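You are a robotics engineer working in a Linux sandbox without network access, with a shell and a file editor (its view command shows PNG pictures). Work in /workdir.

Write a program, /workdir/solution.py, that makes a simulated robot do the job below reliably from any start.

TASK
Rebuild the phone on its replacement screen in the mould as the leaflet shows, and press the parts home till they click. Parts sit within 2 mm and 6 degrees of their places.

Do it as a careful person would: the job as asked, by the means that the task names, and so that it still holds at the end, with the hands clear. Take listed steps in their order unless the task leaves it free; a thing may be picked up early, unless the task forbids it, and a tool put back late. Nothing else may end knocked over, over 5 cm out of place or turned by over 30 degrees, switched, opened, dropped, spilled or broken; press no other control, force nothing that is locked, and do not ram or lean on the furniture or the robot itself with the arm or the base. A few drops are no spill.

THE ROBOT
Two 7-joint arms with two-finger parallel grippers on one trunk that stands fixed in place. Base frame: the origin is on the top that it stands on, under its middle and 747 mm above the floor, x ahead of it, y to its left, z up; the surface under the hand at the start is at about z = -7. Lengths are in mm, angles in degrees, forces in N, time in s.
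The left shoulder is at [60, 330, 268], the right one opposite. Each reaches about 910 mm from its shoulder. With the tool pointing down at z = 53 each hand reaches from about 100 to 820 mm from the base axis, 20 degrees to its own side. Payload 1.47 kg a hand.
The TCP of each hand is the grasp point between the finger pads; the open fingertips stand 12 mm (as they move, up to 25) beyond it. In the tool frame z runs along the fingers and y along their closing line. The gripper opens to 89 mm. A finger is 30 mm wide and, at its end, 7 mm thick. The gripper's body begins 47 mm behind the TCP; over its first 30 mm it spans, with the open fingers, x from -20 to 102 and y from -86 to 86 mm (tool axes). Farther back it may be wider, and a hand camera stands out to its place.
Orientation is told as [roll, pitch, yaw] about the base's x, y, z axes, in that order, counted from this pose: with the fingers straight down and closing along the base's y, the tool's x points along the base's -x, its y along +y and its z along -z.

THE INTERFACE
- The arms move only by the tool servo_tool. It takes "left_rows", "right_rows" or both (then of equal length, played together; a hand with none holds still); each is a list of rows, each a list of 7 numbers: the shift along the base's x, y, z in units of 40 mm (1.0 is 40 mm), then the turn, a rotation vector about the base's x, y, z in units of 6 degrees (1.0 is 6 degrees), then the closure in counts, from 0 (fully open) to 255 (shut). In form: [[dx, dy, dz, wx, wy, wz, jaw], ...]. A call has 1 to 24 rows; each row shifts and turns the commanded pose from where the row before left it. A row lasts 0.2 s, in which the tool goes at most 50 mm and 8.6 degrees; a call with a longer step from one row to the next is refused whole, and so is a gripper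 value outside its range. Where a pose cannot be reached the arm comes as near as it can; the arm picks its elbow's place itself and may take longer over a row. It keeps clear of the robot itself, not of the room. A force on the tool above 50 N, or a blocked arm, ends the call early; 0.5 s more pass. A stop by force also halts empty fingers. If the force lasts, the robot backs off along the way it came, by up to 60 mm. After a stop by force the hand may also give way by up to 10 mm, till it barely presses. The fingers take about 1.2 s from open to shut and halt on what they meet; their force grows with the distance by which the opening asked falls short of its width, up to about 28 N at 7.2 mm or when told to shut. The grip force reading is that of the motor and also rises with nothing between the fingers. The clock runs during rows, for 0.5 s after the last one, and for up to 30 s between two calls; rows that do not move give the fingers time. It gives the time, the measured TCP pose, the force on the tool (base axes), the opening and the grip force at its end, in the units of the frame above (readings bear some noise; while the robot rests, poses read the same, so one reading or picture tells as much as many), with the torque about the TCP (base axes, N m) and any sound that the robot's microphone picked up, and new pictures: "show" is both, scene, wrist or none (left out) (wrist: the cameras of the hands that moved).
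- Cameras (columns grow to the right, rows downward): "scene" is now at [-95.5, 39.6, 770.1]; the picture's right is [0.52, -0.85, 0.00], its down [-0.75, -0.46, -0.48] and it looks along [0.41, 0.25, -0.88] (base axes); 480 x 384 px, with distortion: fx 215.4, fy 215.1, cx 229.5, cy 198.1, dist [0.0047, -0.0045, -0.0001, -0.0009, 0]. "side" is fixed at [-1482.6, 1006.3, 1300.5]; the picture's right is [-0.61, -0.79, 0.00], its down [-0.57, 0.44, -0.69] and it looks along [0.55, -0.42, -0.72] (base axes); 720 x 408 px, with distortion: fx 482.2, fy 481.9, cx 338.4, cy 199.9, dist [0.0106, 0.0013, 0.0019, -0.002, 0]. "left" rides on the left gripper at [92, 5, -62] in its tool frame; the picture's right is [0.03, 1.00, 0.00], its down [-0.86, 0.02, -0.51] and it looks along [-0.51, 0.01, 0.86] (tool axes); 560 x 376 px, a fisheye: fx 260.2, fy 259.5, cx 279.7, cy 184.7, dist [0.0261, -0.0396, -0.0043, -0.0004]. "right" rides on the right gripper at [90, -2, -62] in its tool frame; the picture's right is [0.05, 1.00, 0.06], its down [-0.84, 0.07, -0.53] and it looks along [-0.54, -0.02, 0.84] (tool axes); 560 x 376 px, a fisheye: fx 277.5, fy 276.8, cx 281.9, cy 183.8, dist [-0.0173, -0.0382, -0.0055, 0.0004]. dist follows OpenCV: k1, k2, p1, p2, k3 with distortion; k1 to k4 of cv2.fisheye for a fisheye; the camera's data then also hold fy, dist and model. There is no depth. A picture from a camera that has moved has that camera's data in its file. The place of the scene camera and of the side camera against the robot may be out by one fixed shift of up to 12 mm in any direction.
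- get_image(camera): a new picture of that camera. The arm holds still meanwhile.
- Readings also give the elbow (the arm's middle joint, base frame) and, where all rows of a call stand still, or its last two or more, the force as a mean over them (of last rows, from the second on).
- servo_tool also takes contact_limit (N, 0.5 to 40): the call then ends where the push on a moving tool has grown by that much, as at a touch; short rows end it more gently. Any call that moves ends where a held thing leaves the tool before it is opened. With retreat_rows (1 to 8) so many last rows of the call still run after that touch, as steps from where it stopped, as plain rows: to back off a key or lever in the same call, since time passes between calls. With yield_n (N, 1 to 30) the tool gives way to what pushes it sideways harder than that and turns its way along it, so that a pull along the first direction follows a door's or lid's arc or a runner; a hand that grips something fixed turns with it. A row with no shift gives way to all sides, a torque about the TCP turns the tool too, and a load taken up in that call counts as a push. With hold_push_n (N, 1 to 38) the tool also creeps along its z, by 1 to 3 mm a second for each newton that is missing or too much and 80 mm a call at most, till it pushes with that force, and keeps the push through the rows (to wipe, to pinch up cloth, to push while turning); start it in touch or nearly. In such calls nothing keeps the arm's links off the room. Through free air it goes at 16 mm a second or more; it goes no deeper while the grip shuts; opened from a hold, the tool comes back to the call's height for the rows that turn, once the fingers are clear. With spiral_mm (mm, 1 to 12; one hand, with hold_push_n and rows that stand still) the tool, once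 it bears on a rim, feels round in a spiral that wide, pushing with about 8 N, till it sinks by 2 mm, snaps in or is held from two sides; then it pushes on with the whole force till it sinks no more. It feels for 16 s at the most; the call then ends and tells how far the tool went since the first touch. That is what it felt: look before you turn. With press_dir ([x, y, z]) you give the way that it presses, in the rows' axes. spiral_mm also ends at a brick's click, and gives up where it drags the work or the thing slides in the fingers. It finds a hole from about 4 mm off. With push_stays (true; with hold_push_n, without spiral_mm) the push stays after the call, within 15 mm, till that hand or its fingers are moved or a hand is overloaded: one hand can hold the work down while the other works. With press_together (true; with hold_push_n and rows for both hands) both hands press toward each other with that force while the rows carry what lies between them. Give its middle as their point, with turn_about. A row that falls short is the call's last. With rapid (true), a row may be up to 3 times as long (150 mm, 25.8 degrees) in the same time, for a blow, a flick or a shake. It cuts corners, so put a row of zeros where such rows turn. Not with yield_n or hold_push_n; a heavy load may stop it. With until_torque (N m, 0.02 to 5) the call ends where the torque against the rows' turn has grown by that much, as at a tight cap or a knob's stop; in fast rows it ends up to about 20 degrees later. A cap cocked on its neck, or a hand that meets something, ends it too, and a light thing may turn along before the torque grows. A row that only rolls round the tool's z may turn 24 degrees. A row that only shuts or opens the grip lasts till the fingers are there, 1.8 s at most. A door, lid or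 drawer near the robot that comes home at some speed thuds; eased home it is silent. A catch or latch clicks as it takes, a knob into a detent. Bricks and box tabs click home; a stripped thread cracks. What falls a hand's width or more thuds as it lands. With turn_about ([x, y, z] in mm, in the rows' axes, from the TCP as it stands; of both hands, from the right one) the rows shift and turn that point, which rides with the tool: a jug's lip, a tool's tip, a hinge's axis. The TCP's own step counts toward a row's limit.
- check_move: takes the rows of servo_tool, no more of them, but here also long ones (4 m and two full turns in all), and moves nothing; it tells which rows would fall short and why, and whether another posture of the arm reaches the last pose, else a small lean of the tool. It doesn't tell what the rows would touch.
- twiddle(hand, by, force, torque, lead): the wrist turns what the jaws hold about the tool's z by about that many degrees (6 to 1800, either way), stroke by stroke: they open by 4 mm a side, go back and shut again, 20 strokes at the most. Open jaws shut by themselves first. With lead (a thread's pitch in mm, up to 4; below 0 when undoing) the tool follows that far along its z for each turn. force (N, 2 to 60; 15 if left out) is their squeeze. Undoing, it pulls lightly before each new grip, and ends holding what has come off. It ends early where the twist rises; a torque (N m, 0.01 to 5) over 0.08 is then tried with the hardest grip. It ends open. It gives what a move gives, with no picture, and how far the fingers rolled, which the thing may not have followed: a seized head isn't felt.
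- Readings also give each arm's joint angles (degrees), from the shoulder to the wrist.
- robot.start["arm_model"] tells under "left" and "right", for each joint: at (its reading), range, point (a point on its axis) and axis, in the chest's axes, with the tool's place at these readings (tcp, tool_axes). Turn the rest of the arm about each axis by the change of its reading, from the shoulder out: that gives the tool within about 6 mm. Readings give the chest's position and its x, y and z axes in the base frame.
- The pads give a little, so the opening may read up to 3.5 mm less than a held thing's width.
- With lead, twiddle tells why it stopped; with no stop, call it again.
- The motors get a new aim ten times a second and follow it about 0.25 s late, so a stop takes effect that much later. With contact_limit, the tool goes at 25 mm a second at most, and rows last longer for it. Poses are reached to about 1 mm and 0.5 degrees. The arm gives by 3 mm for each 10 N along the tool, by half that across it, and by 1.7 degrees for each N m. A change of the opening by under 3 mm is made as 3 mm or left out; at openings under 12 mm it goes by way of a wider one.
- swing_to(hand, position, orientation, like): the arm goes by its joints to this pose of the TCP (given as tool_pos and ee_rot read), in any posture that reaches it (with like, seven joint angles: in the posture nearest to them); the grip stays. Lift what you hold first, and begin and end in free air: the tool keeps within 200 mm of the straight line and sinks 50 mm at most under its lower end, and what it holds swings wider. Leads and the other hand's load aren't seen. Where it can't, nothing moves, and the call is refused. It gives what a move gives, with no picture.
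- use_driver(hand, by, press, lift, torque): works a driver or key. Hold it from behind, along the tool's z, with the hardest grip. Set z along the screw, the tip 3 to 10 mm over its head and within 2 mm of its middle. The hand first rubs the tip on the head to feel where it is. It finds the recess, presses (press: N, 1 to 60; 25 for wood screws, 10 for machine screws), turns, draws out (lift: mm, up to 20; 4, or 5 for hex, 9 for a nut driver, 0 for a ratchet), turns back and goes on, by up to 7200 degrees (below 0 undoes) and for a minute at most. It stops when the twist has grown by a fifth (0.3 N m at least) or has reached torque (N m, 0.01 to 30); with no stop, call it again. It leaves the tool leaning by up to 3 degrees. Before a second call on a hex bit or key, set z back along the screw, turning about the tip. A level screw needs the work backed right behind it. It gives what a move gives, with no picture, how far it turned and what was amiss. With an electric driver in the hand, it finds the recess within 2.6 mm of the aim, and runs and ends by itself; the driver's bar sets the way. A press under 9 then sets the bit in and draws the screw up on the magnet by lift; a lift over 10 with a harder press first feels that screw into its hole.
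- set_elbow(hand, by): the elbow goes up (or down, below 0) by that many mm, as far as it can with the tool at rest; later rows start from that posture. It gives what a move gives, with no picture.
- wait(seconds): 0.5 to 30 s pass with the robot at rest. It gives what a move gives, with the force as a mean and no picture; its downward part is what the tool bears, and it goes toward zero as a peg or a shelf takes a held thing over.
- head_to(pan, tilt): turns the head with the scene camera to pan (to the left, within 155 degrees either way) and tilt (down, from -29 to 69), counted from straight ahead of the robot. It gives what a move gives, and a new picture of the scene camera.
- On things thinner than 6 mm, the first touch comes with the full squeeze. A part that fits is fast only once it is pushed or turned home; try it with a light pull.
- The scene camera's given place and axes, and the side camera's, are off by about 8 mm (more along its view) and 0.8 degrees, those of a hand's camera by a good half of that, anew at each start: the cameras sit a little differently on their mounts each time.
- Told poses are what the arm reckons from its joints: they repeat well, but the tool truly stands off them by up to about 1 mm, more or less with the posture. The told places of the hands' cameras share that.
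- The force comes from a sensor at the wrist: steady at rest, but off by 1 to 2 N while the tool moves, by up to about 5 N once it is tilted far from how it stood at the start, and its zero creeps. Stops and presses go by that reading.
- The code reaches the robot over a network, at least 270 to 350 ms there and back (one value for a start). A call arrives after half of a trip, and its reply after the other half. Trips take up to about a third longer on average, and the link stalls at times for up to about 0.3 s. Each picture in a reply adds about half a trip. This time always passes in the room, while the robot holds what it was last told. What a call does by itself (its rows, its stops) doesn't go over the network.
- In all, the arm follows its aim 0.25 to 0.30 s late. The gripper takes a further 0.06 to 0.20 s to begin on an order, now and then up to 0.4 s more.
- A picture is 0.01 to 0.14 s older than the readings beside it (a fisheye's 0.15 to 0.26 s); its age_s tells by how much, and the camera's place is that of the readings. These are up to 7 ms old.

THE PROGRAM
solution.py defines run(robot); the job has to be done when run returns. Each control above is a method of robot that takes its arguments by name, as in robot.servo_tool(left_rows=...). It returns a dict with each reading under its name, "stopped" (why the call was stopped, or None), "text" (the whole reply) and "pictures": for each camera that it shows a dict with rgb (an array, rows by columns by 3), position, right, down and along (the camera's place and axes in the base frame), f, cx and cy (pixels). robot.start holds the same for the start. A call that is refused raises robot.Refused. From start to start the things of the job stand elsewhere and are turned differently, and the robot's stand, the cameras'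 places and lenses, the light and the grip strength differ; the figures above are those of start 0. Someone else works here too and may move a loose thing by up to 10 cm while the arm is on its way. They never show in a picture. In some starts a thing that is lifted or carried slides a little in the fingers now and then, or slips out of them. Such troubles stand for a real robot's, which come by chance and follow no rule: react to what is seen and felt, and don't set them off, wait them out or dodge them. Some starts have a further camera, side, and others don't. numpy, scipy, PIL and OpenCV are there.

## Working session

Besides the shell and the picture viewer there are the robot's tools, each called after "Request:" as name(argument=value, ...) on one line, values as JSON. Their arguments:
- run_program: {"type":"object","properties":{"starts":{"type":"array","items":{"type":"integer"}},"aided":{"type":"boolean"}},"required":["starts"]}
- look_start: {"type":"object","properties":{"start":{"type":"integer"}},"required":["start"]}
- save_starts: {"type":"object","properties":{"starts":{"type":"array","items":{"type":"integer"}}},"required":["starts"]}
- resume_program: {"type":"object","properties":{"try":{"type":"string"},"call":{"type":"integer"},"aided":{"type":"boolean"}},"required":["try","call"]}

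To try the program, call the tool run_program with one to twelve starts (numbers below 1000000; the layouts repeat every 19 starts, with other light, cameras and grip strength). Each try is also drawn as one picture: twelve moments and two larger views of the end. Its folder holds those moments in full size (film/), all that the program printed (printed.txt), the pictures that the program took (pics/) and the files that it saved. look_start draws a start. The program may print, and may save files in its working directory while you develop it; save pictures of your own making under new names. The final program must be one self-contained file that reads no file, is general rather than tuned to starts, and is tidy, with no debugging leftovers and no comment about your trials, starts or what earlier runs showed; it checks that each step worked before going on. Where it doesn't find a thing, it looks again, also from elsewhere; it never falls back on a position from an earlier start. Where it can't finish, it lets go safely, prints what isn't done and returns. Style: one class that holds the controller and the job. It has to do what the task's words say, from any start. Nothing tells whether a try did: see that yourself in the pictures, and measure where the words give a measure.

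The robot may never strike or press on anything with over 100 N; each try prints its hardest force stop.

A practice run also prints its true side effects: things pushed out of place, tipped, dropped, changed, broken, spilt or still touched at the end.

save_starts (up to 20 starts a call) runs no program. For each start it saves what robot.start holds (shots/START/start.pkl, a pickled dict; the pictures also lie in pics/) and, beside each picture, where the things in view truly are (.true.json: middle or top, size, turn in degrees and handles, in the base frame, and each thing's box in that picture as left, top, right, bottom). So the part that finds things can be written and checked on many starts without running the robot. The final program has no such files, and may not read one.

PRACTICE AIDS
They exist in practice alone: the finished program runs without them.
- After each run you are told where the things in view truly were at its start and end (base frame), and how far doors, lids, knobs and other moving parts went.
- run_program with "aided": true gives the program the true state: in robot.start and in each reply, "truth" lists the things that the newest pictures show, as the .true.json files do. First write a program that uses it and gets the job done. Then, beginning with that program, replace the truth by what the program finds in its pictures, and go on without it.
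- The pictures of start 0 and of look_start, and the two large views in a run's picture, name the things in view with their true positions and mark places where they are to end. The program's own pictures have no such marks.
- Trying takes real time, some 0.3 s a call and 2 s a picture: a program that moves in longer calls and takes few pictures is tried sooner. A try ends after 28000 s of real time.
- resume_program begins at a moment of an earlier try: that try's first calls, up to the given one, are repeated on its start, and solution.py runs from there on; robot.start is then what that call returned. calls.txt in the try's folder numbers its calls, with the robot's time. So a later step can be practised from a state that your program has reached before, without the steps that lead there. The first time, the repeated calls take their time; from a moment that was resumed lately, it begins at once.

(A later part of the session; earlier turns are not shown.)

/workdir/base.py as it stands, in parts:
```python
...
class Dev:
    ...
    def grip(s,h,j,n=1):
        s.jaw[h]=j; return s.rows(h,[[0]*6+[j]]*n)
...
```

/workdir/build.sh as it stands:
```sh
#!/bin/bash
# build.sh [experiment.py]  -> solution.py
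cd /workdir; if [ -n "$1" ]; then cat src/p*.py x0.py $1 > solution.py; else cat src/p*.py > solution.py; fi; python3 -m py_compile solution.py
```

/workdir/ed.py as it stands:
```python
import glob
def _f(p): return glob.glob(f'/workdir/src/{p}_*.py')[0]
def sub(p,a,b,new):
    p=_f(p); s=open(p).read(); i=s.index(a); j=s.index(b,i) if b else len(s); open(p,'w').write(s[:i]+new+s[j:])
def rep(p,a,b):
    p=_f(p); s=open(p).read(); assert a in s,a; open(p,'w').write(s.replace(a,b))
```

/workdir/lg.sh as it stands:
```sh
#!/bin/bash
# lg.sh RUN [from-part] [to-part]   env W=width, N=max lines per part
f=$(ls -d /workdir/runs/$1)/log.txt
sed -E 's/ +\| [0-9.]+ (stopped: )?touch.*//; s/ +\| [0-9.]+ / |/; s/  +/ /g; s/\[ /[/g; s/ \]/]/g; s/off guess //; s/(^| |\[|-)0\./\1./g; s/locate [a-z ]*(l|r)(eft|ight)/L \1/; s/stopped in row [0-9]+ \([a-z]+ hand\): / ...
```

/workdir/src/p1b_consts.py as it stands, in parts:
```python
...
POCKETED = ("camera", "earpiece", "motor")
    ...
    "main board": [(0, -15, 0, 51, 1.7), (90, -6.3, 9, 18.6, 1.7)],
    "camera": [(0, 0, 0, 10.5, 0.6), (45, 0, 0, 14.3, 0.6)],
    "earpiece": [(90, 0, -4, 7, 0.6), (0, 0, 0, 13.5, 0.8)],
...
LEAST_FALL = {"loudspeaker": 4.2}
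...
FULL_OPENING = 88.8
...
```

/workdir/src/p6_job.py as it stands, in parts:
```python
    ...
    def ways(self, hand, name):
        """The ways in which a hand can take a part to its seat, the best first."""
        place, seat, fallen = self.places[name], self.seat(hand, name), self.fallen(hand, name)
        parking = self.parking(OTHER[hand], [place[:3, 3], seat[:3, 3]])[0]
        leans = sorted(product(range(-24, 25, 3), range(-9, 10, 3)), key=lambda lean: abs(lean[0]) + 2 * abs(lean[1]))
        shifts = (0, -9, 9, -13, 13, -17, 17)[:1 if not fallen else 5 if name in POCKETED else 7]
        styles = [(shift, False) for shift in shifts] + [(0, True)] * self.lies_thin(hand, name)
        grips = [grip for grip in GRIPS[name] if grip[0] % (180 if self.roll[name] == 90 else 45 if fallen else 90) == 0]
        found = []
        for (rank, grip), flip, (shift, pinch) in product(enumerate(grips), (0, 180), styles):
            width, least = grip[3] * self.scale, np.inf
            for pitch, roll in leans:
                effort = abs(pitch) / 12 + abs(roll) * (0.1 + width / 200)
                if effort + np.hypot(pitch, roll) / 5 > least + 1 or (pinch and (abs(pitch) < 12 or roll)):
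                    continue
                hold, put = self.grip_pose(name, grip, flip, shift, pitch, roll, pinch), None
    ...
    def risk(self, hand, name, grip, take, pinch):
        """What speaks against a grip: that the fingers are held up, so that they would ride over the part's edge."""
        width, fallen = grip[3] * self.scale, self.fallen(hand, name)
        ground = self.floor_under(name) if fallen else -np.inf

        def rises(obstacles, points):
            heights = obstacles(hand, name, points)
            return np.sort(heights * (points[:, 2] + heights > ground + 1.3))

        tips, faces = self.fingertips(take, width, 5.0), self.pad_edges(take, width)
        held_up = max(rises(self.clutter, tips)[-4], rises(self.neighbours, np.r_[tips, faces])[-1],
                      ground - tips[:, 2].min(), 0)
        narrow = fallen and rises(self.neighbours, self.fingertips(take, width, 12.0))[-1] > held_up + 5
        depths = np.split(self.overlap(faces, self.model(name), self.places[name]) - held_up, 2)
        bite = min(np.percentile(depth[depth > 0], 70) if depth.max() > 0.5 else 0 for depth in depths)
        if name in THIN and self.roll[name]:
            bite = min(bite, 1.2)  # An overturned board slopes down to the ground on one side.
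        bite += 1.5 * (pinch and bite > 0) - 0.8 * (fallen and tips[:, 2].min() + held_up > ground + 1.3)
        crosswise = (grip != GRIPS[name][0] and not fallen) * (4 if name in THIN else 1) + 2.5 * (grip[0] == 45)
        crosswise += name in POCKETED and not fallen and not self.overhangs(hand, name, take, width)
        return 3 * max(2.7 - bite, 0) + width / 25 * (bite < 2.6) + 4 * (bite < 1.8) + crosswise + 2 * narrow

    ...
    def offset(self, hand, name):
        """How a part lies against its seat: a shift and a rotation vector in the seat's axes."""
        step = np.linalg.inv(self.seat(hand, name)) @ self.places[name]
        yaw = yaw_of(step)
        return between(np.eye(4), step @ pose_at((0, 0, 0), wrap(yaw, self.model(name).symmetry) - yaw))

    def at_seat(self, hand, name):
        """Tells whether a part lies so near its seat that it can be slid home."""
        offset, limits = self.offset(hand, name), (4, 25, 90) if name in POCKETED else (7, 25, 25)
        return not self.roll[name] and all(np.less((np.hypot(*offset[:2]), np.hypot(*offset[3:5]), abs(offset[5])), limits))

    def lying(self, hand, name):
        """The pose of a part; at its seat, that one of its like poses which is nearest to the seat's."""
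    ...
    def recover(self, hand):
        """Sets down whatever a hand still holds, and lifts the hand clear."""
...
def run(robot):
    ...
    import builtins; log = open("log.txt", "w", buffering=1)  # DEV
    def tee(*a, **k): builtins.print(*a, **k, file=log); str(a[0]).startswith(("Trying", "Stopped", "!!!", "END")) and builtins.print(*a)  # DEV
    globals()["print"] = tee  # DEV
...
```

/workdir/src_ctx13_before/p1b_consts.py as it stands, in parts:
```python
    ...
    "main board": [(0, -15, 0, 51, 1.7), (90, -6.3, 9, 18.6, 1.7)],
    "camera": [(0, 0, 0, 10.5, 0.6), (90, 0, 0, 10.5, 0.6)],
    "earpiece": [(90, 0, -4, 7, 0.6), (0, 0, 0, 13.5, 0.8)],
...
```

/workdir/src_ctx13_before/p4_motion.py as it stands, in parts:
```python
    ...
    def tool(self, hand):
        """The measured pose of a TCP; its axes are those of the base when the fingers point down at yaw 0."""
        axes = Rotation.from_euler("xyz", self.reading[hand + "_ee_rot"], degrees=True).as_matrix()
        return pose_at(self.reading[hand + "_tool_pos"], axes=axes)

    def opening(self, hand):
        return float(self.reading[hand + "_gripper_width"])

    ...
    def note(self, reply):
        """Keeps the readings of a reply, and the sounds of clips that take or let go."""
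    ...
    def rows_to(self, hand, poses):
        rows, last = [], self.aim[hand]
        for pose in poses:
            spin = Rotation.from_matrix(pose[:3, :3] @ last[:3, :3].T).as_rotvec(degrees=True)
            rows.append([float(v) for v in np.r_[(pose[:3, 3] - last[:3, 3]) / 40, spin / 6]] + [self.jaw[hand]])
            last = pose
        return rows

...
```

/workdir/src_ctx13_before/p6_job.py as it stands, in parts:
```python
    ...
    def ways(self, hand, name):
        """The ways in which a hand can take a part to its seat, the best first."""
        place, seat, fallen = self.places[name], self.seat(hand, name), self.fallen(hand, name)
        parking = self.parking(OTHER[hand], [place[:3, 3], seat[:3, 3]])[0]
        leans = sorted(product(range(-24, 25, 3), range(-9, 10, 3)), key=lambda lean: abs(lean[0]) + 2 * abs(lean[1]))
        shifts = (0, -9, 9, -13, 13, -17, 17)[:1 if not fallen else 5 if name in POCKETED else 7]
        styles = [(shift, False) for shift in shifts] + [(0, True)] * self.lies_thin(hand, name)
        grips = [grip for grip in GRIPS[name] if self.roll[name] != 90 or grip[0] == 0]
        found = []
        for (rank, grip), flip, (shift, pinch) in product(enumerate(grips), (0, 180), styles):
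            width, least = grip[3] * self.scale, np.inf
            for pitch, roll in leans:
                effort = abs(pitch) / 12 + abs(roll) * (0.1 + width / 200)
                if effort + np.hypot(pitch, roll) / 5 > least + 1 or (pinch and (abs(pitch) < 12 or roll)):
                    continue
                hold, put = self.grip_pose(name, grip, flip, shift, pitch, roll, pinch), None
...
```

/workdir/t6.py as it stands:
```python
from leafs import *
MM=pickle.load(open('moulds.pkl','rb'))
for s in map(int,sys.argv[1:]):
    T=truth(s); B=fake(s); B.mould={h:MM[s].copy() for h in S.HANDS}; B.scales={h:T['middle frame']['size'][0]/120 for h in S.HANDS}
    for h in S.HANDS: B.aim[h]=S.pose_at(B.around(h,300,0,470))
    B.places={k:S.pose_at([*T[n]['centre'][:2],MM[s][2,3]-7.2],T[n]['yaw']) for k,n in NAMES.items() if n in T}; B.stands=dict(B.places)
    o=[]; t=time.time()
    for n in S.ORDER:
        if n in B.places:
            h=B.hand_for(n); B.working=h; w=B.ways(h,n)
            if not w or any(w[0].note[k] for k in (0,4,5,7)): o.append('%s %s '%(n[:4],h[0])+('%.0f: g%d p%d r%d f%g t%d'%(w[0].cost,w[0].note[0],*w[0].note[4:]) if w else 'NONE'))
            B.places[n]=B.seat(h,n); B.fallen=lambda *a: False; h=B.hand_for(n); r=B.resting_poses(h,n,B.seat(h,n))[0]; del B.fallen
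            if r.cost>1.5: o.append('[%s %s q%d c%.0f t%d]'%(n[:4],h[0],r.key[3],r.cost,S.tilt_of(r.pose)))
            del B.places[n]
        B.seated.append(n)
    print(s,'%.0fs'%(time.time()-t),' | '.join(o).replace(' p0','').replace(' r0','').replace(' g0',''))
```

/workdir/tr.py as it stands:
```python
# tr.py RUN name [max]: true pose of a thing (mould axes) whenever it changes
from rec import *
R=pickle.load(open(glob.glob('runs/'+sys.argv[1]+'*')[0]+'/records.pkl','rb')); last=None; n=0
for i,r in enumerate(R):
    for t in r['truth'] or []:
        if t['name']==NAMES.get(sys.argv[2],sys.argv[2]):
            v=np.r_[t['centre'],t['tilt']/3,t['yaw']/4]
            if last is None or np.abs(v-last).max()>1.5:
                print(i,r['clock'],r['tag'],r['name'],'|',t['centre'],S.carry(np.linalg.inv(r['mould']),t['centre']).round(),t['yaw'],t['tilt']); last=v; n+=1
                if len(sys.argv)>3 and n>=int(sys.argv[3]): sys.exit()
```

View /workdir/v/a.png

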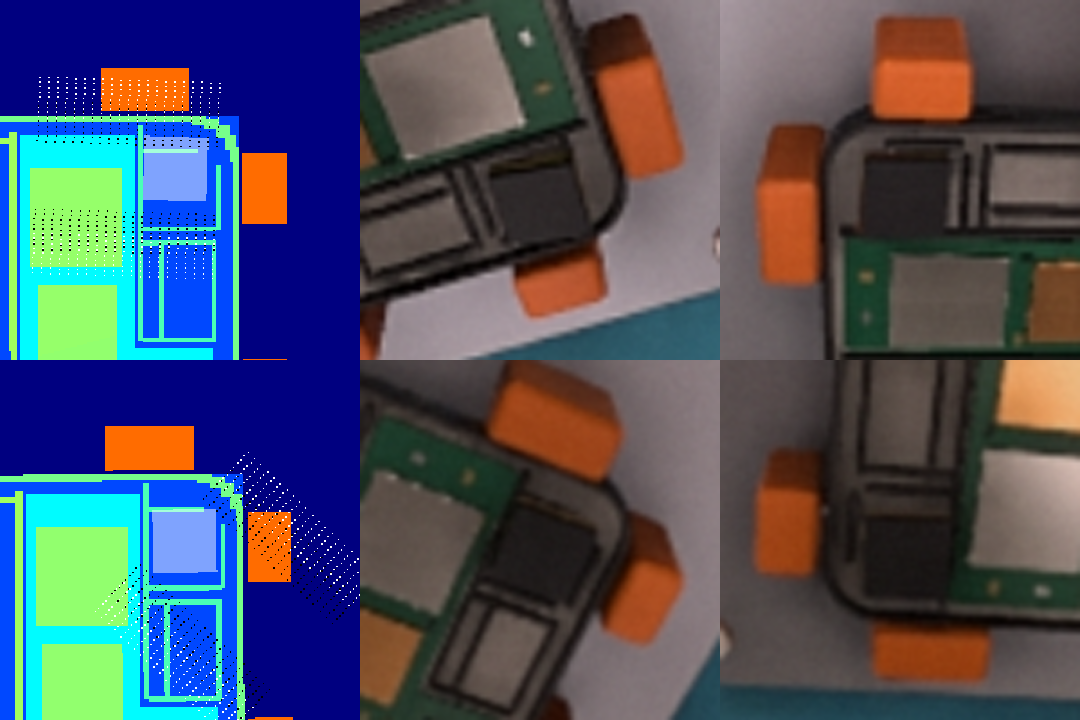

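```bash
cd /workdir && python3 - <<'EOF'
from ed import *
rep('p1b','(45, 0, 0, 14.3, 0.6)],','(90, 0, 0, 10.5, 0.6)],')
rep('p6','''if grip[0] % (180 if self.roll[name] == 90 else 45 if fallen else 90) == 0]''','''if self.roll[name] != 90 or grip[0] == 0]''')
rep('p6',' + 2.5 * (grip[0] == 45)','')
rep('p6',' - 0.8 * (fallen and tips[:, 2].min() + held_up > ground + 1.3)','')
rep('p6','''        held_up = max(rises(self.clutter, tips)[-4], rises(self.neighbours, np.r_[tips, faces])[-1],
                      ground - tips[:, 2].min(), 0)
''','''        blocked = max(rises(self.clutter, tips)[-4], rises(self.neighbours, np.r_[tips, faces])[-1])
        held_up = max(blocked + 0.8 * (fallen and blocked > 0), ground - tips[:, 2].min(), 0)
''')
rep('p6','''        offset, limits = self.offset(hand, name), (4, 25, 90) if name in POCKETED else (7, 25, 25)
        return not self.roll[name] and all(np.less((np.hypot(*offset[:2]), np.hypot(*offset[3:5]), abs(offset[5])), limits))
''','''        offset, limits = self.offset(hand, name), (4, 25, 90) if name in POCKETED else (7, 25, 25)
        sizes = np.array([np.hypot(*offset[:2]), np.hypot(*offset[3:5]), abs(offset[5])])
        return not self.roll[name] and all(sizes < limits)
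''')
EOF
./build.sh; awk 'length > 120 && !/# DEV$/ {print FILENAME": "FNR": "length}' src/*.py; python3 smoke.py | cut -c1-200 && python3 t6.py 3; N=60 W=140 ./lg.sh 062_start3010 earpiece socket | tail -n +5 | grep -v "^TA: the fingers missed\|no way"; python3 tr.py 062_start3010 earpiece 14
```

```text
053_start1034 main board 0 -> laid in | locate main board left {0: np.float64(0.87)} 2 off guess [ 0.7 -0.3 1.1 -0. 0. 1.6] z -6.36 / way left (0, 180, 0, 0, 0, 0, 13.2, 13) 8.6 risk 0.0 r 339 160
053_start1034 camera 1 -> pressed | locate camera right {0: np.float64(0.87), 90: np.float64(0.06), 180: np.float64(0.23)} 6 off gu / offset [-0.42 0.46 1.99 0. 0. 1.79] phone [-0.01 -0.12 -0.07]
053_start1034 camera 3 -> pressed | locate camera right {0: np.float64(0.86), 90: np.float64(-0.09), 180: np.float64(0.25)} 6 off g / offset [-0.02 -0. 2.32 0. 0. -3.42] phone [ 0.01 -0.18 -0.3 ]
053_start1031 camera 1 -> nudged | locate camera right {0: np.float64(0.88), 90: np.float64(0.06), 180: np.float64(0.32)} 6 off gu / offset [-0.01 2.04 2.03 -0. 0. -0.34] phone [-0.16 0.08 0.09]
053_start1034 camera 8 -> looked | locate camera right {0: np.float64(0.56), 90: np.float64(0.15), 180: np.float64(0.44)} 6 off gu / 
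053_start1030 motor 0 -> the fingers missed the motor | locate motor right {0: np.float64(0.93)} 2 off guess [ 1.2 1.2 -0.9 0. -0. -1.2] z -8.17 / way right (0, 180, 0, 0, 0, 0, 4.4, 0) 2.2 risk 0.0 r
053_start1030 motor 2 -> laid in | locate motor right 180 {0: np.float64(0.08), 90: np.float64(0.41), 180: np.float64(0.86)} 16 of / way right (0, 180, 9, 150, 0, 0, 0.0, 0) 0.7 risk 0.0 r 318 365
053_start1031 motor 0 -> looked | locate motor left {0: np.float64(0.02)} 4 off guess [ -4.3 -12.1 -10. 0. -0. -0.4] z -16.39 / 
053_start1031 motor 0 -> laid in | locate motor left 180 {0: np.float64(0.02), 90: np.float64(0.65), 180: np.float64(0.92)} 16 off / way left (0, 0, 0, 0, 0, 0, 0.0, 0) 0.7 risk 0.0 r 444 246
3 11s fram l 1: g2 f0 t0
 held .85 .41 [.04 -1.63 -.07 -1.56 .04 .01] |the held thing left the tool
put 0 True [.22 .44 7.2] fall 3.9
 L r {0: .83,90: -.24,180: -.03} 6 [-2.6 -.8 1.5 -. . -43.9] z 5.61
 way right (0,180,9,0,-12,0,4.1,12) 9.9 risk 2.7 r 583 578
 ll .88 1.0 [.15 -. -.09] |the force on the tool passed its limit at 50 N
grip True [.87 -.21 2.92] 6.8 .0 [-.4 -.7 1.8] lifted .0 [.1 .2 .]
 L r {0: .83,90: -.1,180: .19} 6 [-.1 -1.3 -.5 -9.9 12.5 -3.2] z 5.32
 way right (0,180,13,0,-3,9,4.3,15) 18.5 risk 8.3 r 585 580
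 ll .91 1.0 [.09 .35 -.01] grip True [.9 -.95 3.96] 6.8 .0 [.8 -.1 1.8] lifted .0 [.2 .4 .2]
 L r {0: .85,90: -.07,180: .2} 9 [.2 . . -10. 12.4 1.9] z 5.42
 way right (1,0,0,0,-3,0,7.8,8) 19.9 risk 12.6 r 567 569
 rest ('right',4) .3 touch 27 -2.15 slid [-11.3 -1.5 -.] [-11.4 -1.4 -.8 -.] [.4 -.2 -.1]
 L r {0: .84,90: .17,180: .2} 6 [-2. -6.4 -.2 -3.6 -4.8 -4.] z 5.31
 way right (0,0,0,0,6,0,4.1,10) 18.0 risk 12.4 r 583 577
 rest ('right',5) 2.8 touch 31 -1.76 slid [23.9 3.7 -.] [24.8 4.4 -11. -.] [.7 -.2 -.2]
 L r {0: .89,90: .54,180: .55} 17 [-5.1 -.8 -16. -. -. -61.8] z -10.89
 way right (0,180,0,180,-3,-6,5.4,10) 19.7 risk 13.4 r 553 575
 ll .77 .48 [.34 -.03 -.] TA: something is in the way of the earpiece.
 L r {0: .86,90: .04,180: -.12} 6 [-.3 .2 . -. -. -.8] z -11.01
 way right (1,0,0,180,9,0,7.0,12) 20.9 risk 13.6 r 561 585
 ll .92 1.0 [-.06 .05 -.02] TA: something is in the way of the earpiece.
 |right hand out of reach,approached as far as the arm can: row 3 (row 3: the arm would meet the other arm; short by 5.0 mm and .0 degrees)
 |right hand out of reach,approached as far as the arm can: row 3 (row 3: the arm would meet the other arm; short by 5.0 mm and .0 degrees)
 |right hand out of reach,approached as far as the arm can: row 1 (row 1: the arm would meet the other arm; short by 4.0 mm and .0 degrees)
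 |right hand out of reach,approached as far as the arm can: row 1 (row 1: the arm would meet the other arm; short by 13.0 mm and .0 degrees)
 |right hand out of reach,approached as far as the arm can: row 3 (row 3: the arm would meet the other arm; short by 4.0 mm and .0 degrees)
 |right hand out of reach,approached as far as the arm can: row 1 (row 1: the arm would meet the other arm; short by 5.0 mm and .0 degrees)
 |right hand out of reach,approached as far as the arm can: row 1 (row 1: the arm would meet the other arm; short by 13.0 mm and .0 degrees)
 |right hand out of reach,approached as far as the arm can: row 3 (row 3: the arm would meet the other arm; short by 4.0 mm and .0 degrees)
 |right hand out of reach,approached as far as the arm can: row 1 (row 1: the arm would meet the other arm; short by 5.0 mm and .0 degrees)
 |right hand out of reach,approached as far as the arm can: row 1 (row 1: the arm would meet the other arm; short by 35.0 mm and 1.0 degrees
 |right hand out of reach,approached as far as the arm can: row 1 (row 1: the arm would meet the other arm; short by 37.0 mm and 2.0 degrees
 |left hand out of reach,approached as far as the arm can: row 10 (row 10: the arm would meet the other arm; short by 13.0 mm and 2.0 degree
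 |left hand out of reach,approached as far as the arm can: row 5 (row 5: the arm would meet the other arm; short by 6.0 mm and 3.0 degrees)
 L l {0: .62,90: .13,180: .33} 17 [-12.7 -16.6 17. -. -. -156.1] z 5.05
TA: the left hand cannot reach the earpiece.
 L r {0: .89,90: .26,180: .36} 18 [-18.5 -9.8 -17. -. -. 156.8] z -11.01
 way right (0,0,0,0,3,-6,5.1,13) 21.3 risk 13.4 r 566 580
4 176.0 survey None | [144.0, 4.0, 16.0] [280. -46.  -4.] 74.0 0
31 778.8 held earpiece | [195.0, 233.0, 35.0] [50. -1. 16.] 88.0 8
32 791.8 locate earpiece | [194.0, 235.0, 27.0] [48. -2.  7.] 42.0 5
34 828.2 locate earpiece | [194.0, 236.0, 27.0] [47. -2.  8.] 41.0 14
37 919.5 locate earpiece | [196.0, 234.0, 27.0] [49.  0.  8.] 39.0 0
38 959.0 locate earpiece | [199.0, 212.0, 10.0] [71.  4. -9.] 157.0 0
56 1389.2 locate earpiece | [198.0, 210.0, 10.0] [ 73.   4. -10.] 158.0 0
68 1669.4 locate earpiece | [196.0, 211.0, 10.0] [ 72.   1. -10.] 159.0 0
74 1803.3 locate earpiece | [213.0, 206.0, 10.0] [ 76.  18. -11.] 152.0 0
```

```bash
cd /workdir && cat > e_drop2.py <<'EOF'


class PhoneBuilder(PhoneBuilder):
    cut = False
    dropped = ()

    def bring(self, hand, name, grip, width):
        self.cut = name not in self.dropped and name in POCKETED
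        self.dropped += (name,)
        return super().bring(hand, name, grip, width)

    def play(self, hand, poses, show=None, **options):
        if self.cut:
            self.cut = False
            rng = np.random.default_rng(int(self.reading["clock"] * 10))
            k = int(rng.integers(2, len(poses) - 3))
            rows = self.rows_to(hand, poses[:k + 3])
            for row in rows[k - 1:]:
                row[6] = int(255 * (1 - (self.opening(hand) + 10) / FULL_OPENING))
            if len(rows) > 24:
                self.note(self.robot.servo_tool(**{hand + "_rows": rows[:-24]}))
            self.note(self.robot.servo_tool(**{hand + "_rows": rows[-24:]}))
            self.aim[hand] = self.tool(hand)
            self.jaw[hand] = rows[-1][6]
            print("LET GO ON PURPOSE", k, len(poses))
            return False
        return super().play(hand, poses, show, **options)

    def advance(self, name, steps):
        if len(steps) > 18: raise LookupError("lab: too many steps")
        return super().advance(name, steps)

    def install(self, name, *a):
        if name == "battery": raise LookupError("lab end")
        try:
            super().install(name, *a)
        except (RuntimeError, LookupError) as e:
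            print("!!! NOT SEATED", name, e)
            if name in ("screen", "frame"): raise
            self.recover(self.working); self.roll[name] = 0; self.places.pop(name, None)
EOF
sed -i 's/startswith(("Trying", "Stopped", "!!!", "END"))/startswith(("Stopped", "!!!", "END"))/' src/p6_job.py; ./mk.sh e_drop2.py
```

```text
built
```

Request:
run_program(starts=[3990,3991,3992,3993,3994,3995,3996,3998,4001,4003,4006,4007], aided=true)

```text
start 3990: the program ran to its end; ended at 1279 s after 464 calls; force stops 0; side effects: none; picture: runs/071_start3990/film.png
truly, at the start (base frame, mm): replacement screen middle [263.0, 535.0, 10.0], turned 166.0 degrees; small earpiece middle [193.0, -14.0, 10.0], turned 91.0 degrees; coin motor middle [295.0, -57.0, 10.0], turned 88.0 degrees; middle frame middle [248.0, 445.0, 10.0], turned 145.0 degrees; green main board middle [267.0, 38.0, 10.0], turned -52.0 degrees; square camera middle [214.0, -66.0, 11.0], turned -93.0 degrees; blue socket board middle [174.0, 45.0, 10.0], turned 126.0 degrees; black loudspeaker middle [159.0, 108.0, 10.0], turned 101.0 degrees; flat battery middle [241.0, 114.0, 11.0], turned -73.0 degrees; steel shield middle [283.0, -13.0, 9.0], turned -84.0 degrees; blue rear cover middle [280.0, 618.0, 7.0], turned -17.0 degrees; leaflet middle [536.0, 251.0, 117.0], turned -73.0 degrees; component rest middle [225.0, 29.0, 1.0], turned -73.0 degrees; shell rest middle [262.0, 531.0, 1.0], turned -102.0 degrees
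truly, at the end (base frame, mm): replacement screen middle [294.0, 284.0, 15.0], turned -91.0 degrees; small earpiece middle [293.0, 233.0, 19.0], turned -91.0 degrees; coin motor middle [275.0, 331.0, 19.0], turned 166.0 degrees; middle frame middle [294.0, 284.0, 18.0], turned -91.0 degrees; green main board middle [294.0, 244.0, 19.0], turned -90.0 degrees; square camera middle [310.0, 234.0, 20.0], turned 0.0 degrees; blue socket board middle [301.0, 331.0, 19.0], turned -93.0 degrees; black loudspeaker middle [301.0, 331.0, 21.0], turned -91.0 degrees; flat battery middle [240.0, 114.0, 11.0], turned -73.0 degrees; steel shield middle [281.0, -14.0, 9.0], turned -85.0 degrees; blue rear cover middle [281.0, 619.0, 7.0], turned -17.0 degrees; leaflet middle [536.0, 251.0, 117.0], turned -73.0 degrees
Stopped: lab end. Not done: battery, shield, cover.
END 1278.6 8

start 3991: the program ran to its end; ended at 4661 s after 1903 calls; force stops 0; side effects: none; picture: runs/071_start3991/film.png
truly, at the start (base frame, mm): replacement screen middle [155.0, 113.0, 8.0], turned 47.0 degrees; small earpiece middle [358.0, -386.0, 7.0], turned -53.0 degrees; coin motor middle [387.0, -444.0, 8.0], turned -78.0 degrees; middle frame middle [197.0, 28.0, 9.0], turned 29.0 degrees; green main board middle [426.0, -315.0, 7.0], turned -48.0 degrees; square camera middle [475.0, -417.0, 8.0], turned -57.0 degrees; blue socket board middle [297.0, -265.0, 7.0], turned -62.0 degrees; black loudspeaker middle [327.0, -322.0, 7.0], turned 113.0 degrees; flat battery middle [385.0, -226.0, 8.0], turned 135.0 degrees; steel shield middle [448.0, -370.0, 7.0], turned 107.0 degrees; blue rear cover middle [102.0, 182.0, 6.0], turned -153.0 degrees; leaflet middle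 [519.0, -27.0, 117.0], turned -49.0 degrees; component rest middle [381.0, -332.0, -1.0], turned -63.0 degrees; shell rest middle [150.0, 109.0, -1.0], turned -58.0 degrees
truly, at the end (base frame, mm): replacement screen middle [258.0, -86.0, 13.0], turned -50.0 degrees; middle frame middle [258.0, -86.0, 16.0], turned -50.0 degrees; green main board middle [284.0, -116.0, 17.0], turned -51.0 degrees; blue socket board middle [233.0, -47.0, 17.0], turned -52.0 degrees; black loudspeaker middle [327.0, -322.0, 7.0], turned 113.0 degrees; flat battery middle [385.0, -227.0, 8.0], turned 135.0 degrees; steel shield middle [448.0, -371.0, 7.0], turned 107.0 degrees; blue rear cover middle [102.0, 182.0, 6.0], turned -153.0 degrees; shell rest middle [150.0, 109.0, -1.0], turned -58.0 degrees; battery carton middle [233.0, 456.0, 91.0], turned -26.0 degrees
!!! NOT SEATED motor lab: too many steps
!!! NOT SEATED loudspeaker lab: too many steps
Stopped: lab end. Not done: motor, loudspeaker, battery, shield, cover.
END 4661.3 6

start 3992: the program ran to its end; ended at 2338 s after 738 calls; force stops 2, the hardest at 50 N; side effects: none; picture: runs/071_start3992/film.png
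truly, at the start (base frame, mm): replacement screen middle [301.0, -339.0, 12.0], turned -173.0 degrees; small earpiece middle [330.0, 107.0, 13.0], turned 45.0 degrees; coin motor middle [325.0, 224.0, 13.0], turned 41.0 degrees; middle frame middle [308.0, -434.0, 12.0], turned -173.0 degrees; green main board middle [247.0, 149.0, 12.0], turned 36.0 degrees; square camera middle [380.0, 153.0, 14.0], turned -117.0 degrees; blue socket board middle [280.0, 60.0, 12.0], turned 19.0 degrees; black loudspeaker middle [229.0, 6.0, 13.0], turned 71.0 degrees; flat battery middle [170.0, 77.0, 14.0], turned 47.0 degrees; steel shield middle [284.0, 188.0, 12.0], turned 33.0 degrees; blue rear cover middle [317.0, -525.0, 9.0], turned -176.0 degrees; component rest middle [271.0, 113.0, 4.0], turned 45.0 degrees; battery carton middle [583.0, 223.0, 90.0], turned -98.0 degrees; leaflet middle [599.0, -155.0, 123.0], turned -90.0 degrees; shell rest middle [307.0, -429.0, 3.0], turned 95.0 degrees; battery carton middle [584.0, 232.0, 52.0], turned -104.0 degrees
truly, at the end (base frame, mm): replacement screen middle [277.0, -143.0, 18.0], turned -89.0 degrees; small earpiece middle [312.0, -45.0, -3.0], turned 140.0 degrees; middle frame middle [277.0, -143.0, 21.0], turned -89.0 degrees; green main board middle [277.0, -183.0, 22.0], turned -90.0 degrees; square camera middle [294.0, -193.0, 23.0], turned 1.0 degrees; blue socket board middle [282.0, -96.0, 22.0], turned -90.0 degrees; black loudspeaker middle [282.0, -96.0, 24.0], turned -90.0 degrees; flat battery middle [170.0, 77.0, 14.0], turned 47.0 degrees; steel shield middle [284.0, 188.0, 12.0], turned 33.0 degrees; blue rear cover middle [317.0, -525.0, 9.0], turned -176.0 degrees
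!!! NOT SEATED earpiece lab: too many steps
Stopped: lab end. Not done: earpiece, battery, shield, cover.
END 2337.5 7

start 3993: the program ran to its end; ended at 1815 s after 575 calls; force stops 0; side effects: none; picture: runs/071_start3993/film.png
truly, at the start (base frame, mm): replacement screen middle [144.0, -64.0, 12.0], turned 135.0 degrees; small earpiece middle [428.0, 350.0, 13.0], turned -137.0 degrees; middle frame middle [81.0, -135.0, 13.0], turned 140.0 degrees; green main board middle [503.0, 304.0, 13.0], turned -148.0 degrees; square camera middle [388.0, 313.0, 14.0], turned 47.0 degrees; blue socket board middle [517.0, 433.0, 13.0], turned 41.0 degrees; black loudspeaker middle [471.0, 389.0, 13.0], turned 65.0 degrees; flat battery middle [571.0, 358.0, 14.0], turned 21.0 degrees; steel shield middle [470.0, 269.0, 13.0], turned -161.0 degrees; blue rear cover middle [213.0, 10.0, 10.0], turned 140.0 degrees; leaflet middle [582.0, 71.0, 122.0], turned -137.0 degrees; component rest middle [483.0, 340.0, 4.0], turned -137.0 degrees; shell rest middle [147.0, -60.0, 4.0], turned -133.0 degrees
truly, at the end (base frame, mm): replacement screen middle [295.0, 175.0, 20.0], turned -130.0 degrees; small earpiece middle [260.0, 134.0, 25.0], turned -131.0 degrees; coin motor middle [309.0, 225.0, 25.0], turned -14.0 degrees; middle frame middle [295.0, 175.0, 23.0], turned -130.0 degrees; green main board middle [268.0, 144.0, 24.0], turned -130.0 degrees; square camera middle [274.0, 125.0, 26.0], turned -130.0 degrees; blue socket board middle [330.0, 208.0, 24.0], turned -131.0 degrees; black loudspeaker middle [330.0, 208.0, 27.0], turned -131.0 degrees; flat battery middle [571.0, 358.0, 14.0], turned 22.0 degrees; steel shield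 middle [471.0, 268.0, 13.0], turned -161.0 degrees; blue rear cover middle [213.0, 10.0, 10.0], turned 140.0 degrees
Stopped: lab end. Not done: battery, shield, cover.
END 1815.2 8

start 3994: the program ran to its end; ended at 1537 s after 509 calls; force stops 0; side effects: none; picture: runs/071_start3994/film.png
truly, at the start (base frame, mm): replacement screen middle [232.0, 170.0, 10.0], turned -33.0 degrees; small earpiece middle [253.0, -349.0, 11.0], turned -68.0 degrees; coin motor middle [357.0, -380.0, 12.0], turned -81.0 degrees; middle frame middle [281.0, 247.0, 11.0], turned 148.0 degrees; green main board middle [321.0, -297.0, 11.0], turned -79.0 degrees; square camera middle [275.0, -398.0, 12.0], turned -78.0 degrees; blue socket board middle [226.0, -289.0, 11.0], turned -89.0 degrees; black loudspeaker middle [209.0, -240.0, 11.0], turned 90.0 degrees; flat battery middle [286.0, -211.0, 12.0], turned -72.0 degrees; steel shield middle [334.0, -332.0, 11.0], turned -68.0 degrees; blue rear cover middle [325.0, 328.0, 8.0], turned 157.0 degrees; leaflet middle [560.0, 37.0, 124.0], turned -87.0 degrees; component rest middle [280.0, -303.0, 3.0], turned -68.0 degrees; shell rest middle [278.0, 246.0, 2.0], turned -121.0 degrees; battery carton middle [550.0, 370.0, 95.0], turned -87.0 degrees; battery carton middle [550.0, 380.0, 55.0], turned -93.0 degrees
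truly, at the end (base frame, mm): replacement screen middle [251.0, -29.0, 18.0], turned -84.0 degrees; small earpiece middle [257.0, -81.0, 22.0], turned -83.0 degrees; middle frame middle [251.0, -29.0, 21.0], turned -84.0 degrees; green main board middle [255.0, -69.0, 22.0], turned -83.0 degrees; square camera middle [273.0, -78.0, 23.0], turned -83.0 degrees; blue socket board middle [252.0, 19.0, 22.0], turned -81.0 degrees; black loudspeaker middle [252.0, 19.0, 25.0], turned -84.0 degrees; flat battery middle [286.0, -211.0, 12.0], turned -72.0 degrees; steel shield middle [334.0, -332.0, 11.0], turned -68.0 degrees; blue rear cover middle [325.0, 328.0, 8.0], turned 157.0 degrees; battery carton middle [550.0, 370.0, 95.0], turned -87.0 degrees
Stopped: lab end. Not done: battery, shield, cover.
END 1537.0 8

start 3995: the program ran to its end; ended at 4494 s after 1261 calls; force stops 0; side effects: none; picture: runs/071_start3995/film.png
truly, at the start (base frame, mm): replacement screen middle [309.0, 432.0, 8.0], turned -177.0 degrees; middle frame middle [318.0, 529.0, 9.0], turned 6.0 degrees; green main board middle [261.0, -50.0, 8.0], turned -112.0 degrees; square camera middle [224.0, -151.0, 10.0], turned 70.0 degrees; blue socket board middle [214.0, 83.0, 8.0], turned 59.0 degrees; black loudspeaker middle [187.0, 23.0, 9.0], turned -116.0 degrees; flat battery middle [298.0, 45.0, 9.0], turned 58.0 degrees; steel shield middle [243.0, -102.0, 8.0], turned -84.0 degrees; blue rear cover middle [315.0, 612.0, 6.0], turned -178.0 degrees; leaflet middle [623.0, 277.0, 116.0], turned -93.0 degrees; component rest middle [220.0, -26.0, 0.0], turned -112.0 degrees; shell rest middle [315.0, 526.0, 0.0], turned -94.0 degrees; battery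 carton middle [659.0, 673.0, 86.0], turned -59.0 degrees; battery carton middle [655.0, 681.0, 49.0], turned -65.0 degrees
truly, at the end (base frame, mm): replacement screen middle [325.0, 266.0, 15.0], turned -93.0 degrees; middle frame middle [325.0, 266.0, 18.0], turned -93.0 degrees; green main board middle [323.0, 227.0, 19.0], turned -94.0 degrees; square camera middle [339.0, 216.0, 20.0], turned -95.0 degrees; blue socket board middle [334.0, 313.0, 19.0], turned -96.0 degrees; black loudspeaker middle [334.0, 313.0, 21.0], turned -93.0 degrees; flat battery middle [288.0, 41.0, 9.0], turned 60.0 degrees; steel shield middle [237.0, -107.0, 8.0], turned -82.0 degrees; blue rear cover middle [315.0, 612.0, 6.0], turned -178.0 degrees
!!! NOT SEATED earpiece lab: too many steps
!!! NOT SEATED motor lab: too many steps
Stopped: lab end. Not done: earpiece, motor, battery, shield, cover.
END 4494.2 6

start 3996: the program ran to its end; ended at 3631 s after 975 calls; force stops 0; side effects: none; picture: runs/071_start3996/film.png
truly, at the start (base frame, mm): replacement screen middle [251.0, -127.0, 13.0], turned -159.0 degrees; coin motor middle [282.0, 452.0, 15.0], turned 105.0 degrees; middle frame middle [235.0, -38.0, 14.0], turned 19.0 degrees; green main board middle [293.0, 555.0, 14.0], turned -87.0 degrees; blue socket board middle [206.0, 670.0, 14.0], turned 69.0 degrees; black loudspeaker middle [204.0, 608.0, 15.0], turned -92.0 degrees; flat battery middle [300.0, 651.0, 15.0], turned 75.0 degrees; steel shield middle [288.0, 509.0, 14.0], turned 90.0 degrees; blue rear cover middle [226.0, 55.0, 11.0], turned 13.0 degrees; leaflet middle [583.0, 167.0, 124.0], turned -101.0 degrees; component rest middle [246.0, 569.0, 6.0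], turned -95.0 degrees; shell rest middle [239.0, -37.0, 5.0], turned -85.0 degrees
truly, at the end (base frame, mm): replacement screen middle [290.0, 266.0, 21.0], turned -95.0 degrees; coin motor middle [274.0, 315.0, 25.0], turned 59.0 degrees; middle frame middle [290.0, 266.0, 24.0], turned -95.0 degrees; green main board middle [286.0, 224.0, 25.0], turned -95.0 degrees; square camera middle [149.0, 303.0, 1.0], turned -104.0 degrees; blue socket board middle [301.0, 313.0, 25.0], turned -96.0 degrees; black loudspeaker middle [301.0, 313.0, 28.0], turned -96.0 degrees; flat battery middle [300.0, 651.0, 15.0], turned 75.0 degrees; steel shield middle [288.0, 509.0, 14.0], turned 90.0 degrees; blue rear cover middle [226.0, 55.0, 11.0], turned 13.0 degrees
!!! NOT SEATED camera lab: too many steps
Stopped: lab end. Not done: camera, battery, shield, cover.
END 3630.4 7

start 3998: the program ran to its end; ended at 1669 s after 570 calls; force stops 0; side effects: none; picture: runs/071_start3998/film.png
truly, at the start (base frame, mm): replacement screen middle [223.0, 601.0, 16.0], turned -1.0 degrees; small earpiece middle [144.0, 4.0, 16.0], turned 74.0 degrees; coin motor middle [144.0, -55.0, 16.0], turned 76.0 degrees; middle frame middle [220.0, 517.0, 17.0], turned -23.0 degrees; green main board middle [236.0, 28.0, 15.0], turned -103.0 degrees; square camera middle [239.0, -63.0, 17.0], turned -77.0 degrees; blue socket board middle [143.0, 126.0, 15.0], turned -74.0 degrees; black loudspeaker middle [144.0, 62.0, 16.0], turned 81.0 degrees; flat battery middle [241.0, 113.0, 16.0], turned 114.0 degrees; steel shield middle [239.0, -16.0, 15.0], turned 100.0 degrees; blue rear cover middle [231.0, 686.0, 14.0], turned 179.0 degrees; leaflet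 middle [464.0, 172.0, 142.0], turned -100.0 degrees; shell rest middle [227.0, 603.0, 7.0], turned -93.0 degrees; component rest middle [190.0, 37.0, 7.0], turned -89.0 degrees
truly, at the end (base frame, mm): replacement screen middle [197.0, 283.0, 21.0], turned -92.0 degrees; small earpiece middle [196.0, 233.0, 25.0], turned -93.0 degrees; coin motor middle [179.0, 329.0, 25.0], turned -143.0 degrees; middle frame middle [197.0, 283.0, 24.0], turned -92.0 degrees; green main board middle [196.0, 244.0, 25.0], turned -92.0 degrees; square camera middle [211.0, 234.0, 26.0], turned 92.0 degrees; blue socket board middle [204.0, 328.0, 25.0], turned -91.0 degrees; black loudspeaker middle [204.0, 328.0, 27.0], turned -92.0 degrees; flat battery middle [242.0, 113.0, 16.0], turned 113.0 degrees; steel shield middle [240.0, -16.0, 15.0], turned 100.0 degrees; blue rear cover middle [231.0, 686.0, 14.0], turned 179.0 degrees; leaflet middle [464.0, 172.0, 142.0], turned -100.0 degrees
Stopped: lab end. Not done: battery, shield, cover.
END 1668.9 8

start 4001: the program ran to its end; ended at 2450 s after 734 calls; force stops 1, the hardest at 50 N; side effects: none; picture: runs/071_start4001/film.png
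truly, at the start (base frame, mm): replacement screen middle [253.0, 456.0, 9.0], turned 7.0 degrees; small earpiece middle [138.0, 29.0, 9.0], turned 52.0 degrees; coin motor middle [117.0, -31.0, 9.0], turned 90.0 degrees; middle frame middle [250.0, 540.0, 9.0], turned 2.0 degrees; green main board middle [225.0, 28.0, 8.0], turned -97.0 degrees; square camera middle [195.0, -68.0, 10.0], turned -106.0 degrees; blue socket board middle [161.0, 99.0, 8.0], turned 48.0 degrees; black loudspeaker middle [181.0, 157.0, 9.0], turned 94.0 degrees; flat battery middle [260.0, 117.0, 9.0], turned 65.0 degrees; steel shield middle [215.0, -17.0, 8.0], turned 59.0 degrees; blue rear cover middle [241.0, 636.0, 6.0], turned 8.0 degrees; leaflet middle [493.0, 313.0, 125.0], turned -85.0 degrees; component rest middle [190.0, 51.0, 0.0], turned -109.0 degrees; shell rest middle [247.0, 542.0, 0.0], turned -84.0 degrees
truly, at the end (base frame, mm): replacement screen middle [231.0, 311.0, 16.0], turned -89.0 degrees; small earpiece middle [228.0, 210.0, -5.0], turned 28.0 degrees; coin motor middle [210.0, 358.0, 20.0], turned -149.0 degrees; middle frame middle [231.0, 311.0, 19.0], turned -89.0 degrees; green main board middle [232.0, 271.0, 20.0], turned -88.0 degrees; square camera middle [249.0, 261.0, 21.0], turned 1.0 degrees; blue socket board middle [237.0, 359.0, 20.0], turned -89.0 degrees; black loudspeaker middle [237.0, 359.0, 22.0], turned -90.0 degrees; flat battery middle [260.0, 117.0, 9.0], turned 64.0 degrees; steel shield middle [213.0, -17.0, 8.0], turned 59.0 degrees; blue rear cover middle [241.0, 636.0, 6.0], turned 8.0 degrees; leaflet middle [493.0, 313.0, 125.0], turned -85.0 degrees
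!!! NOT SEATED earpiece lab: too many steps
Stopped: lab end. Not done: earpiece, battery, shield, cover.
END 2449.3 7

start 4003: the program ran to its end; ended at 3230 s after 1049 calls; force stops 2, the hardest at 50 N; side effects: none; picture: runs/071_start4003/film.png
truly, at the start (base frame, mm): replacement screen middle [257.0, 383.0, 6.0], turned -7.0 degrees; small earpiece middle [219.0, -52.0, 8.0], turned -85.0 degrees; coin motor middle [224.0, -108.0, 8.0], turned -71.0 degrees; middle frame middle [234.0, 484.0, 7.0], turned 17.0 degrees; green main board middle [298.0, -17.0, 8.0], turned -85.0 degrees; square camera middle [305.0, -113.0, 9.0], turned -63.0 degrees; blue socket board middle [210.0, 68.0, 8.0], turned -67.0 degrees; black loudspeaker middle [211.0, 10.0, 8.0], turned -74.0 degrees; flat battery middle [292.0, 70.0, 9.0], turned -90.0 degrees; steel shield middle [303.0, -67.0, 8.0], turned 86.0 degrees; blue rear cover middle [207.0, 578.0, 4.0], turned -164.0 degrees; leaflet middle [470.0, 100.0, 118.0], turned -86.0 degrees; component rest middle [257.0, -15.0, -1.0], turned -85.0 degrees; shell rest middle [234.0, 479.0, -2.0], turned -76.0 degrees
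truly, at the end (base frame, mm): replacement screen middle [187.0, 232.0, 14.0], turned -93.0 degrees; small earpiece middle [184.0, 180.0, 18.0], turned -93.0 degrees; coin motor middle [168.0, 280.0, 18.0], turned -141.0 degrees; middle frame middle [187.0, 232.0, 17.0], turned -93.0 degrees; green main board middle [185.0, 191.0, 18.0], turned -93.0 degrees; square camera middle [201.0, 180.0, 19.0], turned -93.0 degrees; blue socket board middle [194.0, 262.0, 18.0], turned -93.0 degrees; black loudspeaker middle [194.0, 280.0, 18.0], turned -93.0 degrees; flat battery middle [293.0, 71.0, 9.0], turned -90.0 degrees; steel shield middle [305.0, -66.0, 8.0], turned 86.0 degrees; blue rear cover middle [207.0, 577.0, 4.0], turned -164.0 degrees; leaflet middle [470.0, 100.0, 118.0], turned -86.0 degrees
!!! NOT SEATED socket board lab: too many steps
!!! NOT SEATED loudspeaker lab: too many steps
Stopped: lab end. Not done: socket board, loudspeaker, battery, shield, cover.
END 3229.9 6

start 4006: the program ran to its end; ended at 1632 s after 590 calls; force stops 0; side effects: none; picture: runs/071_start4006/film.png
truly, at the start (base frame, mm): replacement screen middle [332.0, 250.0, 12.0], turned 169.0 degrees; small earpiece middle [211.0, -315.0, 12.0], turned -87.0 degrees; coin motor middle [215.0, -379.0, 12.0], turned 98.0 degrees; middle frame middle [358.0, 334.0, 13.0], turned -28.0 degrees; green main board middle [298.0, -279.0, 11.0], turned -77.0 degrees; square camera middle [306.0, -386.0, 12.0], turned -66.0 degrees; blue socket board middle [205.0, -174.0, 11.0], turned 110.0 degrees; black loudspeaker middle [211.0, -250.0, 11.0], turned 80.0 degrees; flat battery middle [295.0, -180.0, 12.0], turned -64.0 degrees; steel shield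 middle [299.0, -337.0, 11.0], turned 88.0 degrees; blue rear cover middle [391.0, 419.0, 10.0], turned 169.0 degrees; component rest middle [253.0, -276.0, 3.0], turned -87.0 degrees; leaflet middle [562.0, -62.0, 135.0], turned -97.0 degrees; shell rest middle [360.0, 332.0, 3.0], turned -109.0 degrees
truly, at the end (base frame, mm): replacement screen middle [299.0, 22.0, 18.0], turned -88.0 degrees; middle frame middle [299.0, 22.0, 21.0], turned -88.0 degrees; green main board middle [301.0, -19.0, 22.0], turned -87.0 degrees; blue socket board middle [303.0, 69.0, 22.0], turned -86.0 degrees; black loudspeaker middle [303.0, 69.0, 24.0], turned -86.0 degrees; flat battery middle [296.0, -182.0, 12.0], turned -63.0 degrees; steel shield middle [301.0, -339.0, 11.0], turned 88.0 degrees; blue rear cover middle [391.0, 419.0, 10.0], turned 169.0 degrees
Stopped: lab end. Not done: battery, shield, cover.
END 1632.1 8

start 4007: the program ran to its end; ended at 2046 s after 676 calls; force stops 1, the hardest at 50 N; side effects: none; picture: runs/071_start4007/film.png
truly, at the start (base frame, mm): replacement screen middle [289.0, 452.0, 11.0], turned -171.0 degrees; small earpiece middle [257.0, -69.0, 13.0], turned 84.0 degrees; coin motor middle [338.0, -149.0, 13.0], turned -90.0 degrees; middle frame middle [306.0, 540.0, 12.0], turned 2.0 degrees; green main board middle [344.0, -46.0, 12.0], turned -96.0 degrees; square camera middle [254.0, -131.0, 14.0], turned 98.0 degrees; blue socket board middle [258.0, 66.0, 12.0], turned -76.0 degrees; black loudspeaker middle [255.0, 0.0, 13.0], turned -125.0 degrees; flat battery middle [339.0, 49.0, 14.0], turned 102.0 degrees; steel shield middle [339.0, -97.0, 12.0], turned 75.0 degrees; blue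 rear cover middle [319.0, 628.0, 9.0], turned 174.0 degrees; leaflet middle [548.0, 152.0, 123.0], turned -84.0 degrees; component rest middle [299.0, -35.0, 3.0], turned -92.0 degrees
truly, at the end (base frame, mm): replacement screen middle [267.0, 268.0, 19.0], turned -90.0 degrees; small earpiece middle [266.0, 215.0, 23.0], turned -90.0 degrees; coin motor middle [246.0, 316.0, 23.0], turned -107.0 degrees; middle frame middle [266.0, 268.0, 22.0], turned -90.0 degrees; green main board middle [266.0, 227.0, 23.0], turned -91.0 degrees; square camera middle [283.0, 217.0, 24.0], turned 88.0 degrees; blue socket board middle [272.0, 316.0, 22.0], turned -90.0 degrees; black loudspeaker middle [272.0, 316.0, 25.0], turned -90.0 degrees; flat battery middle [340.0, 49.0, 14.0], turned 103.0 degrees; steel shield middle [339.0, -97.0, 12.0], turned 76.0 degrees; blue rear cover middle [319.0, 628.0, 9.0], turned 174.0 degrees
Stopped: lab end. Not done: battery, shield, cover.
END 2046.1 8
```

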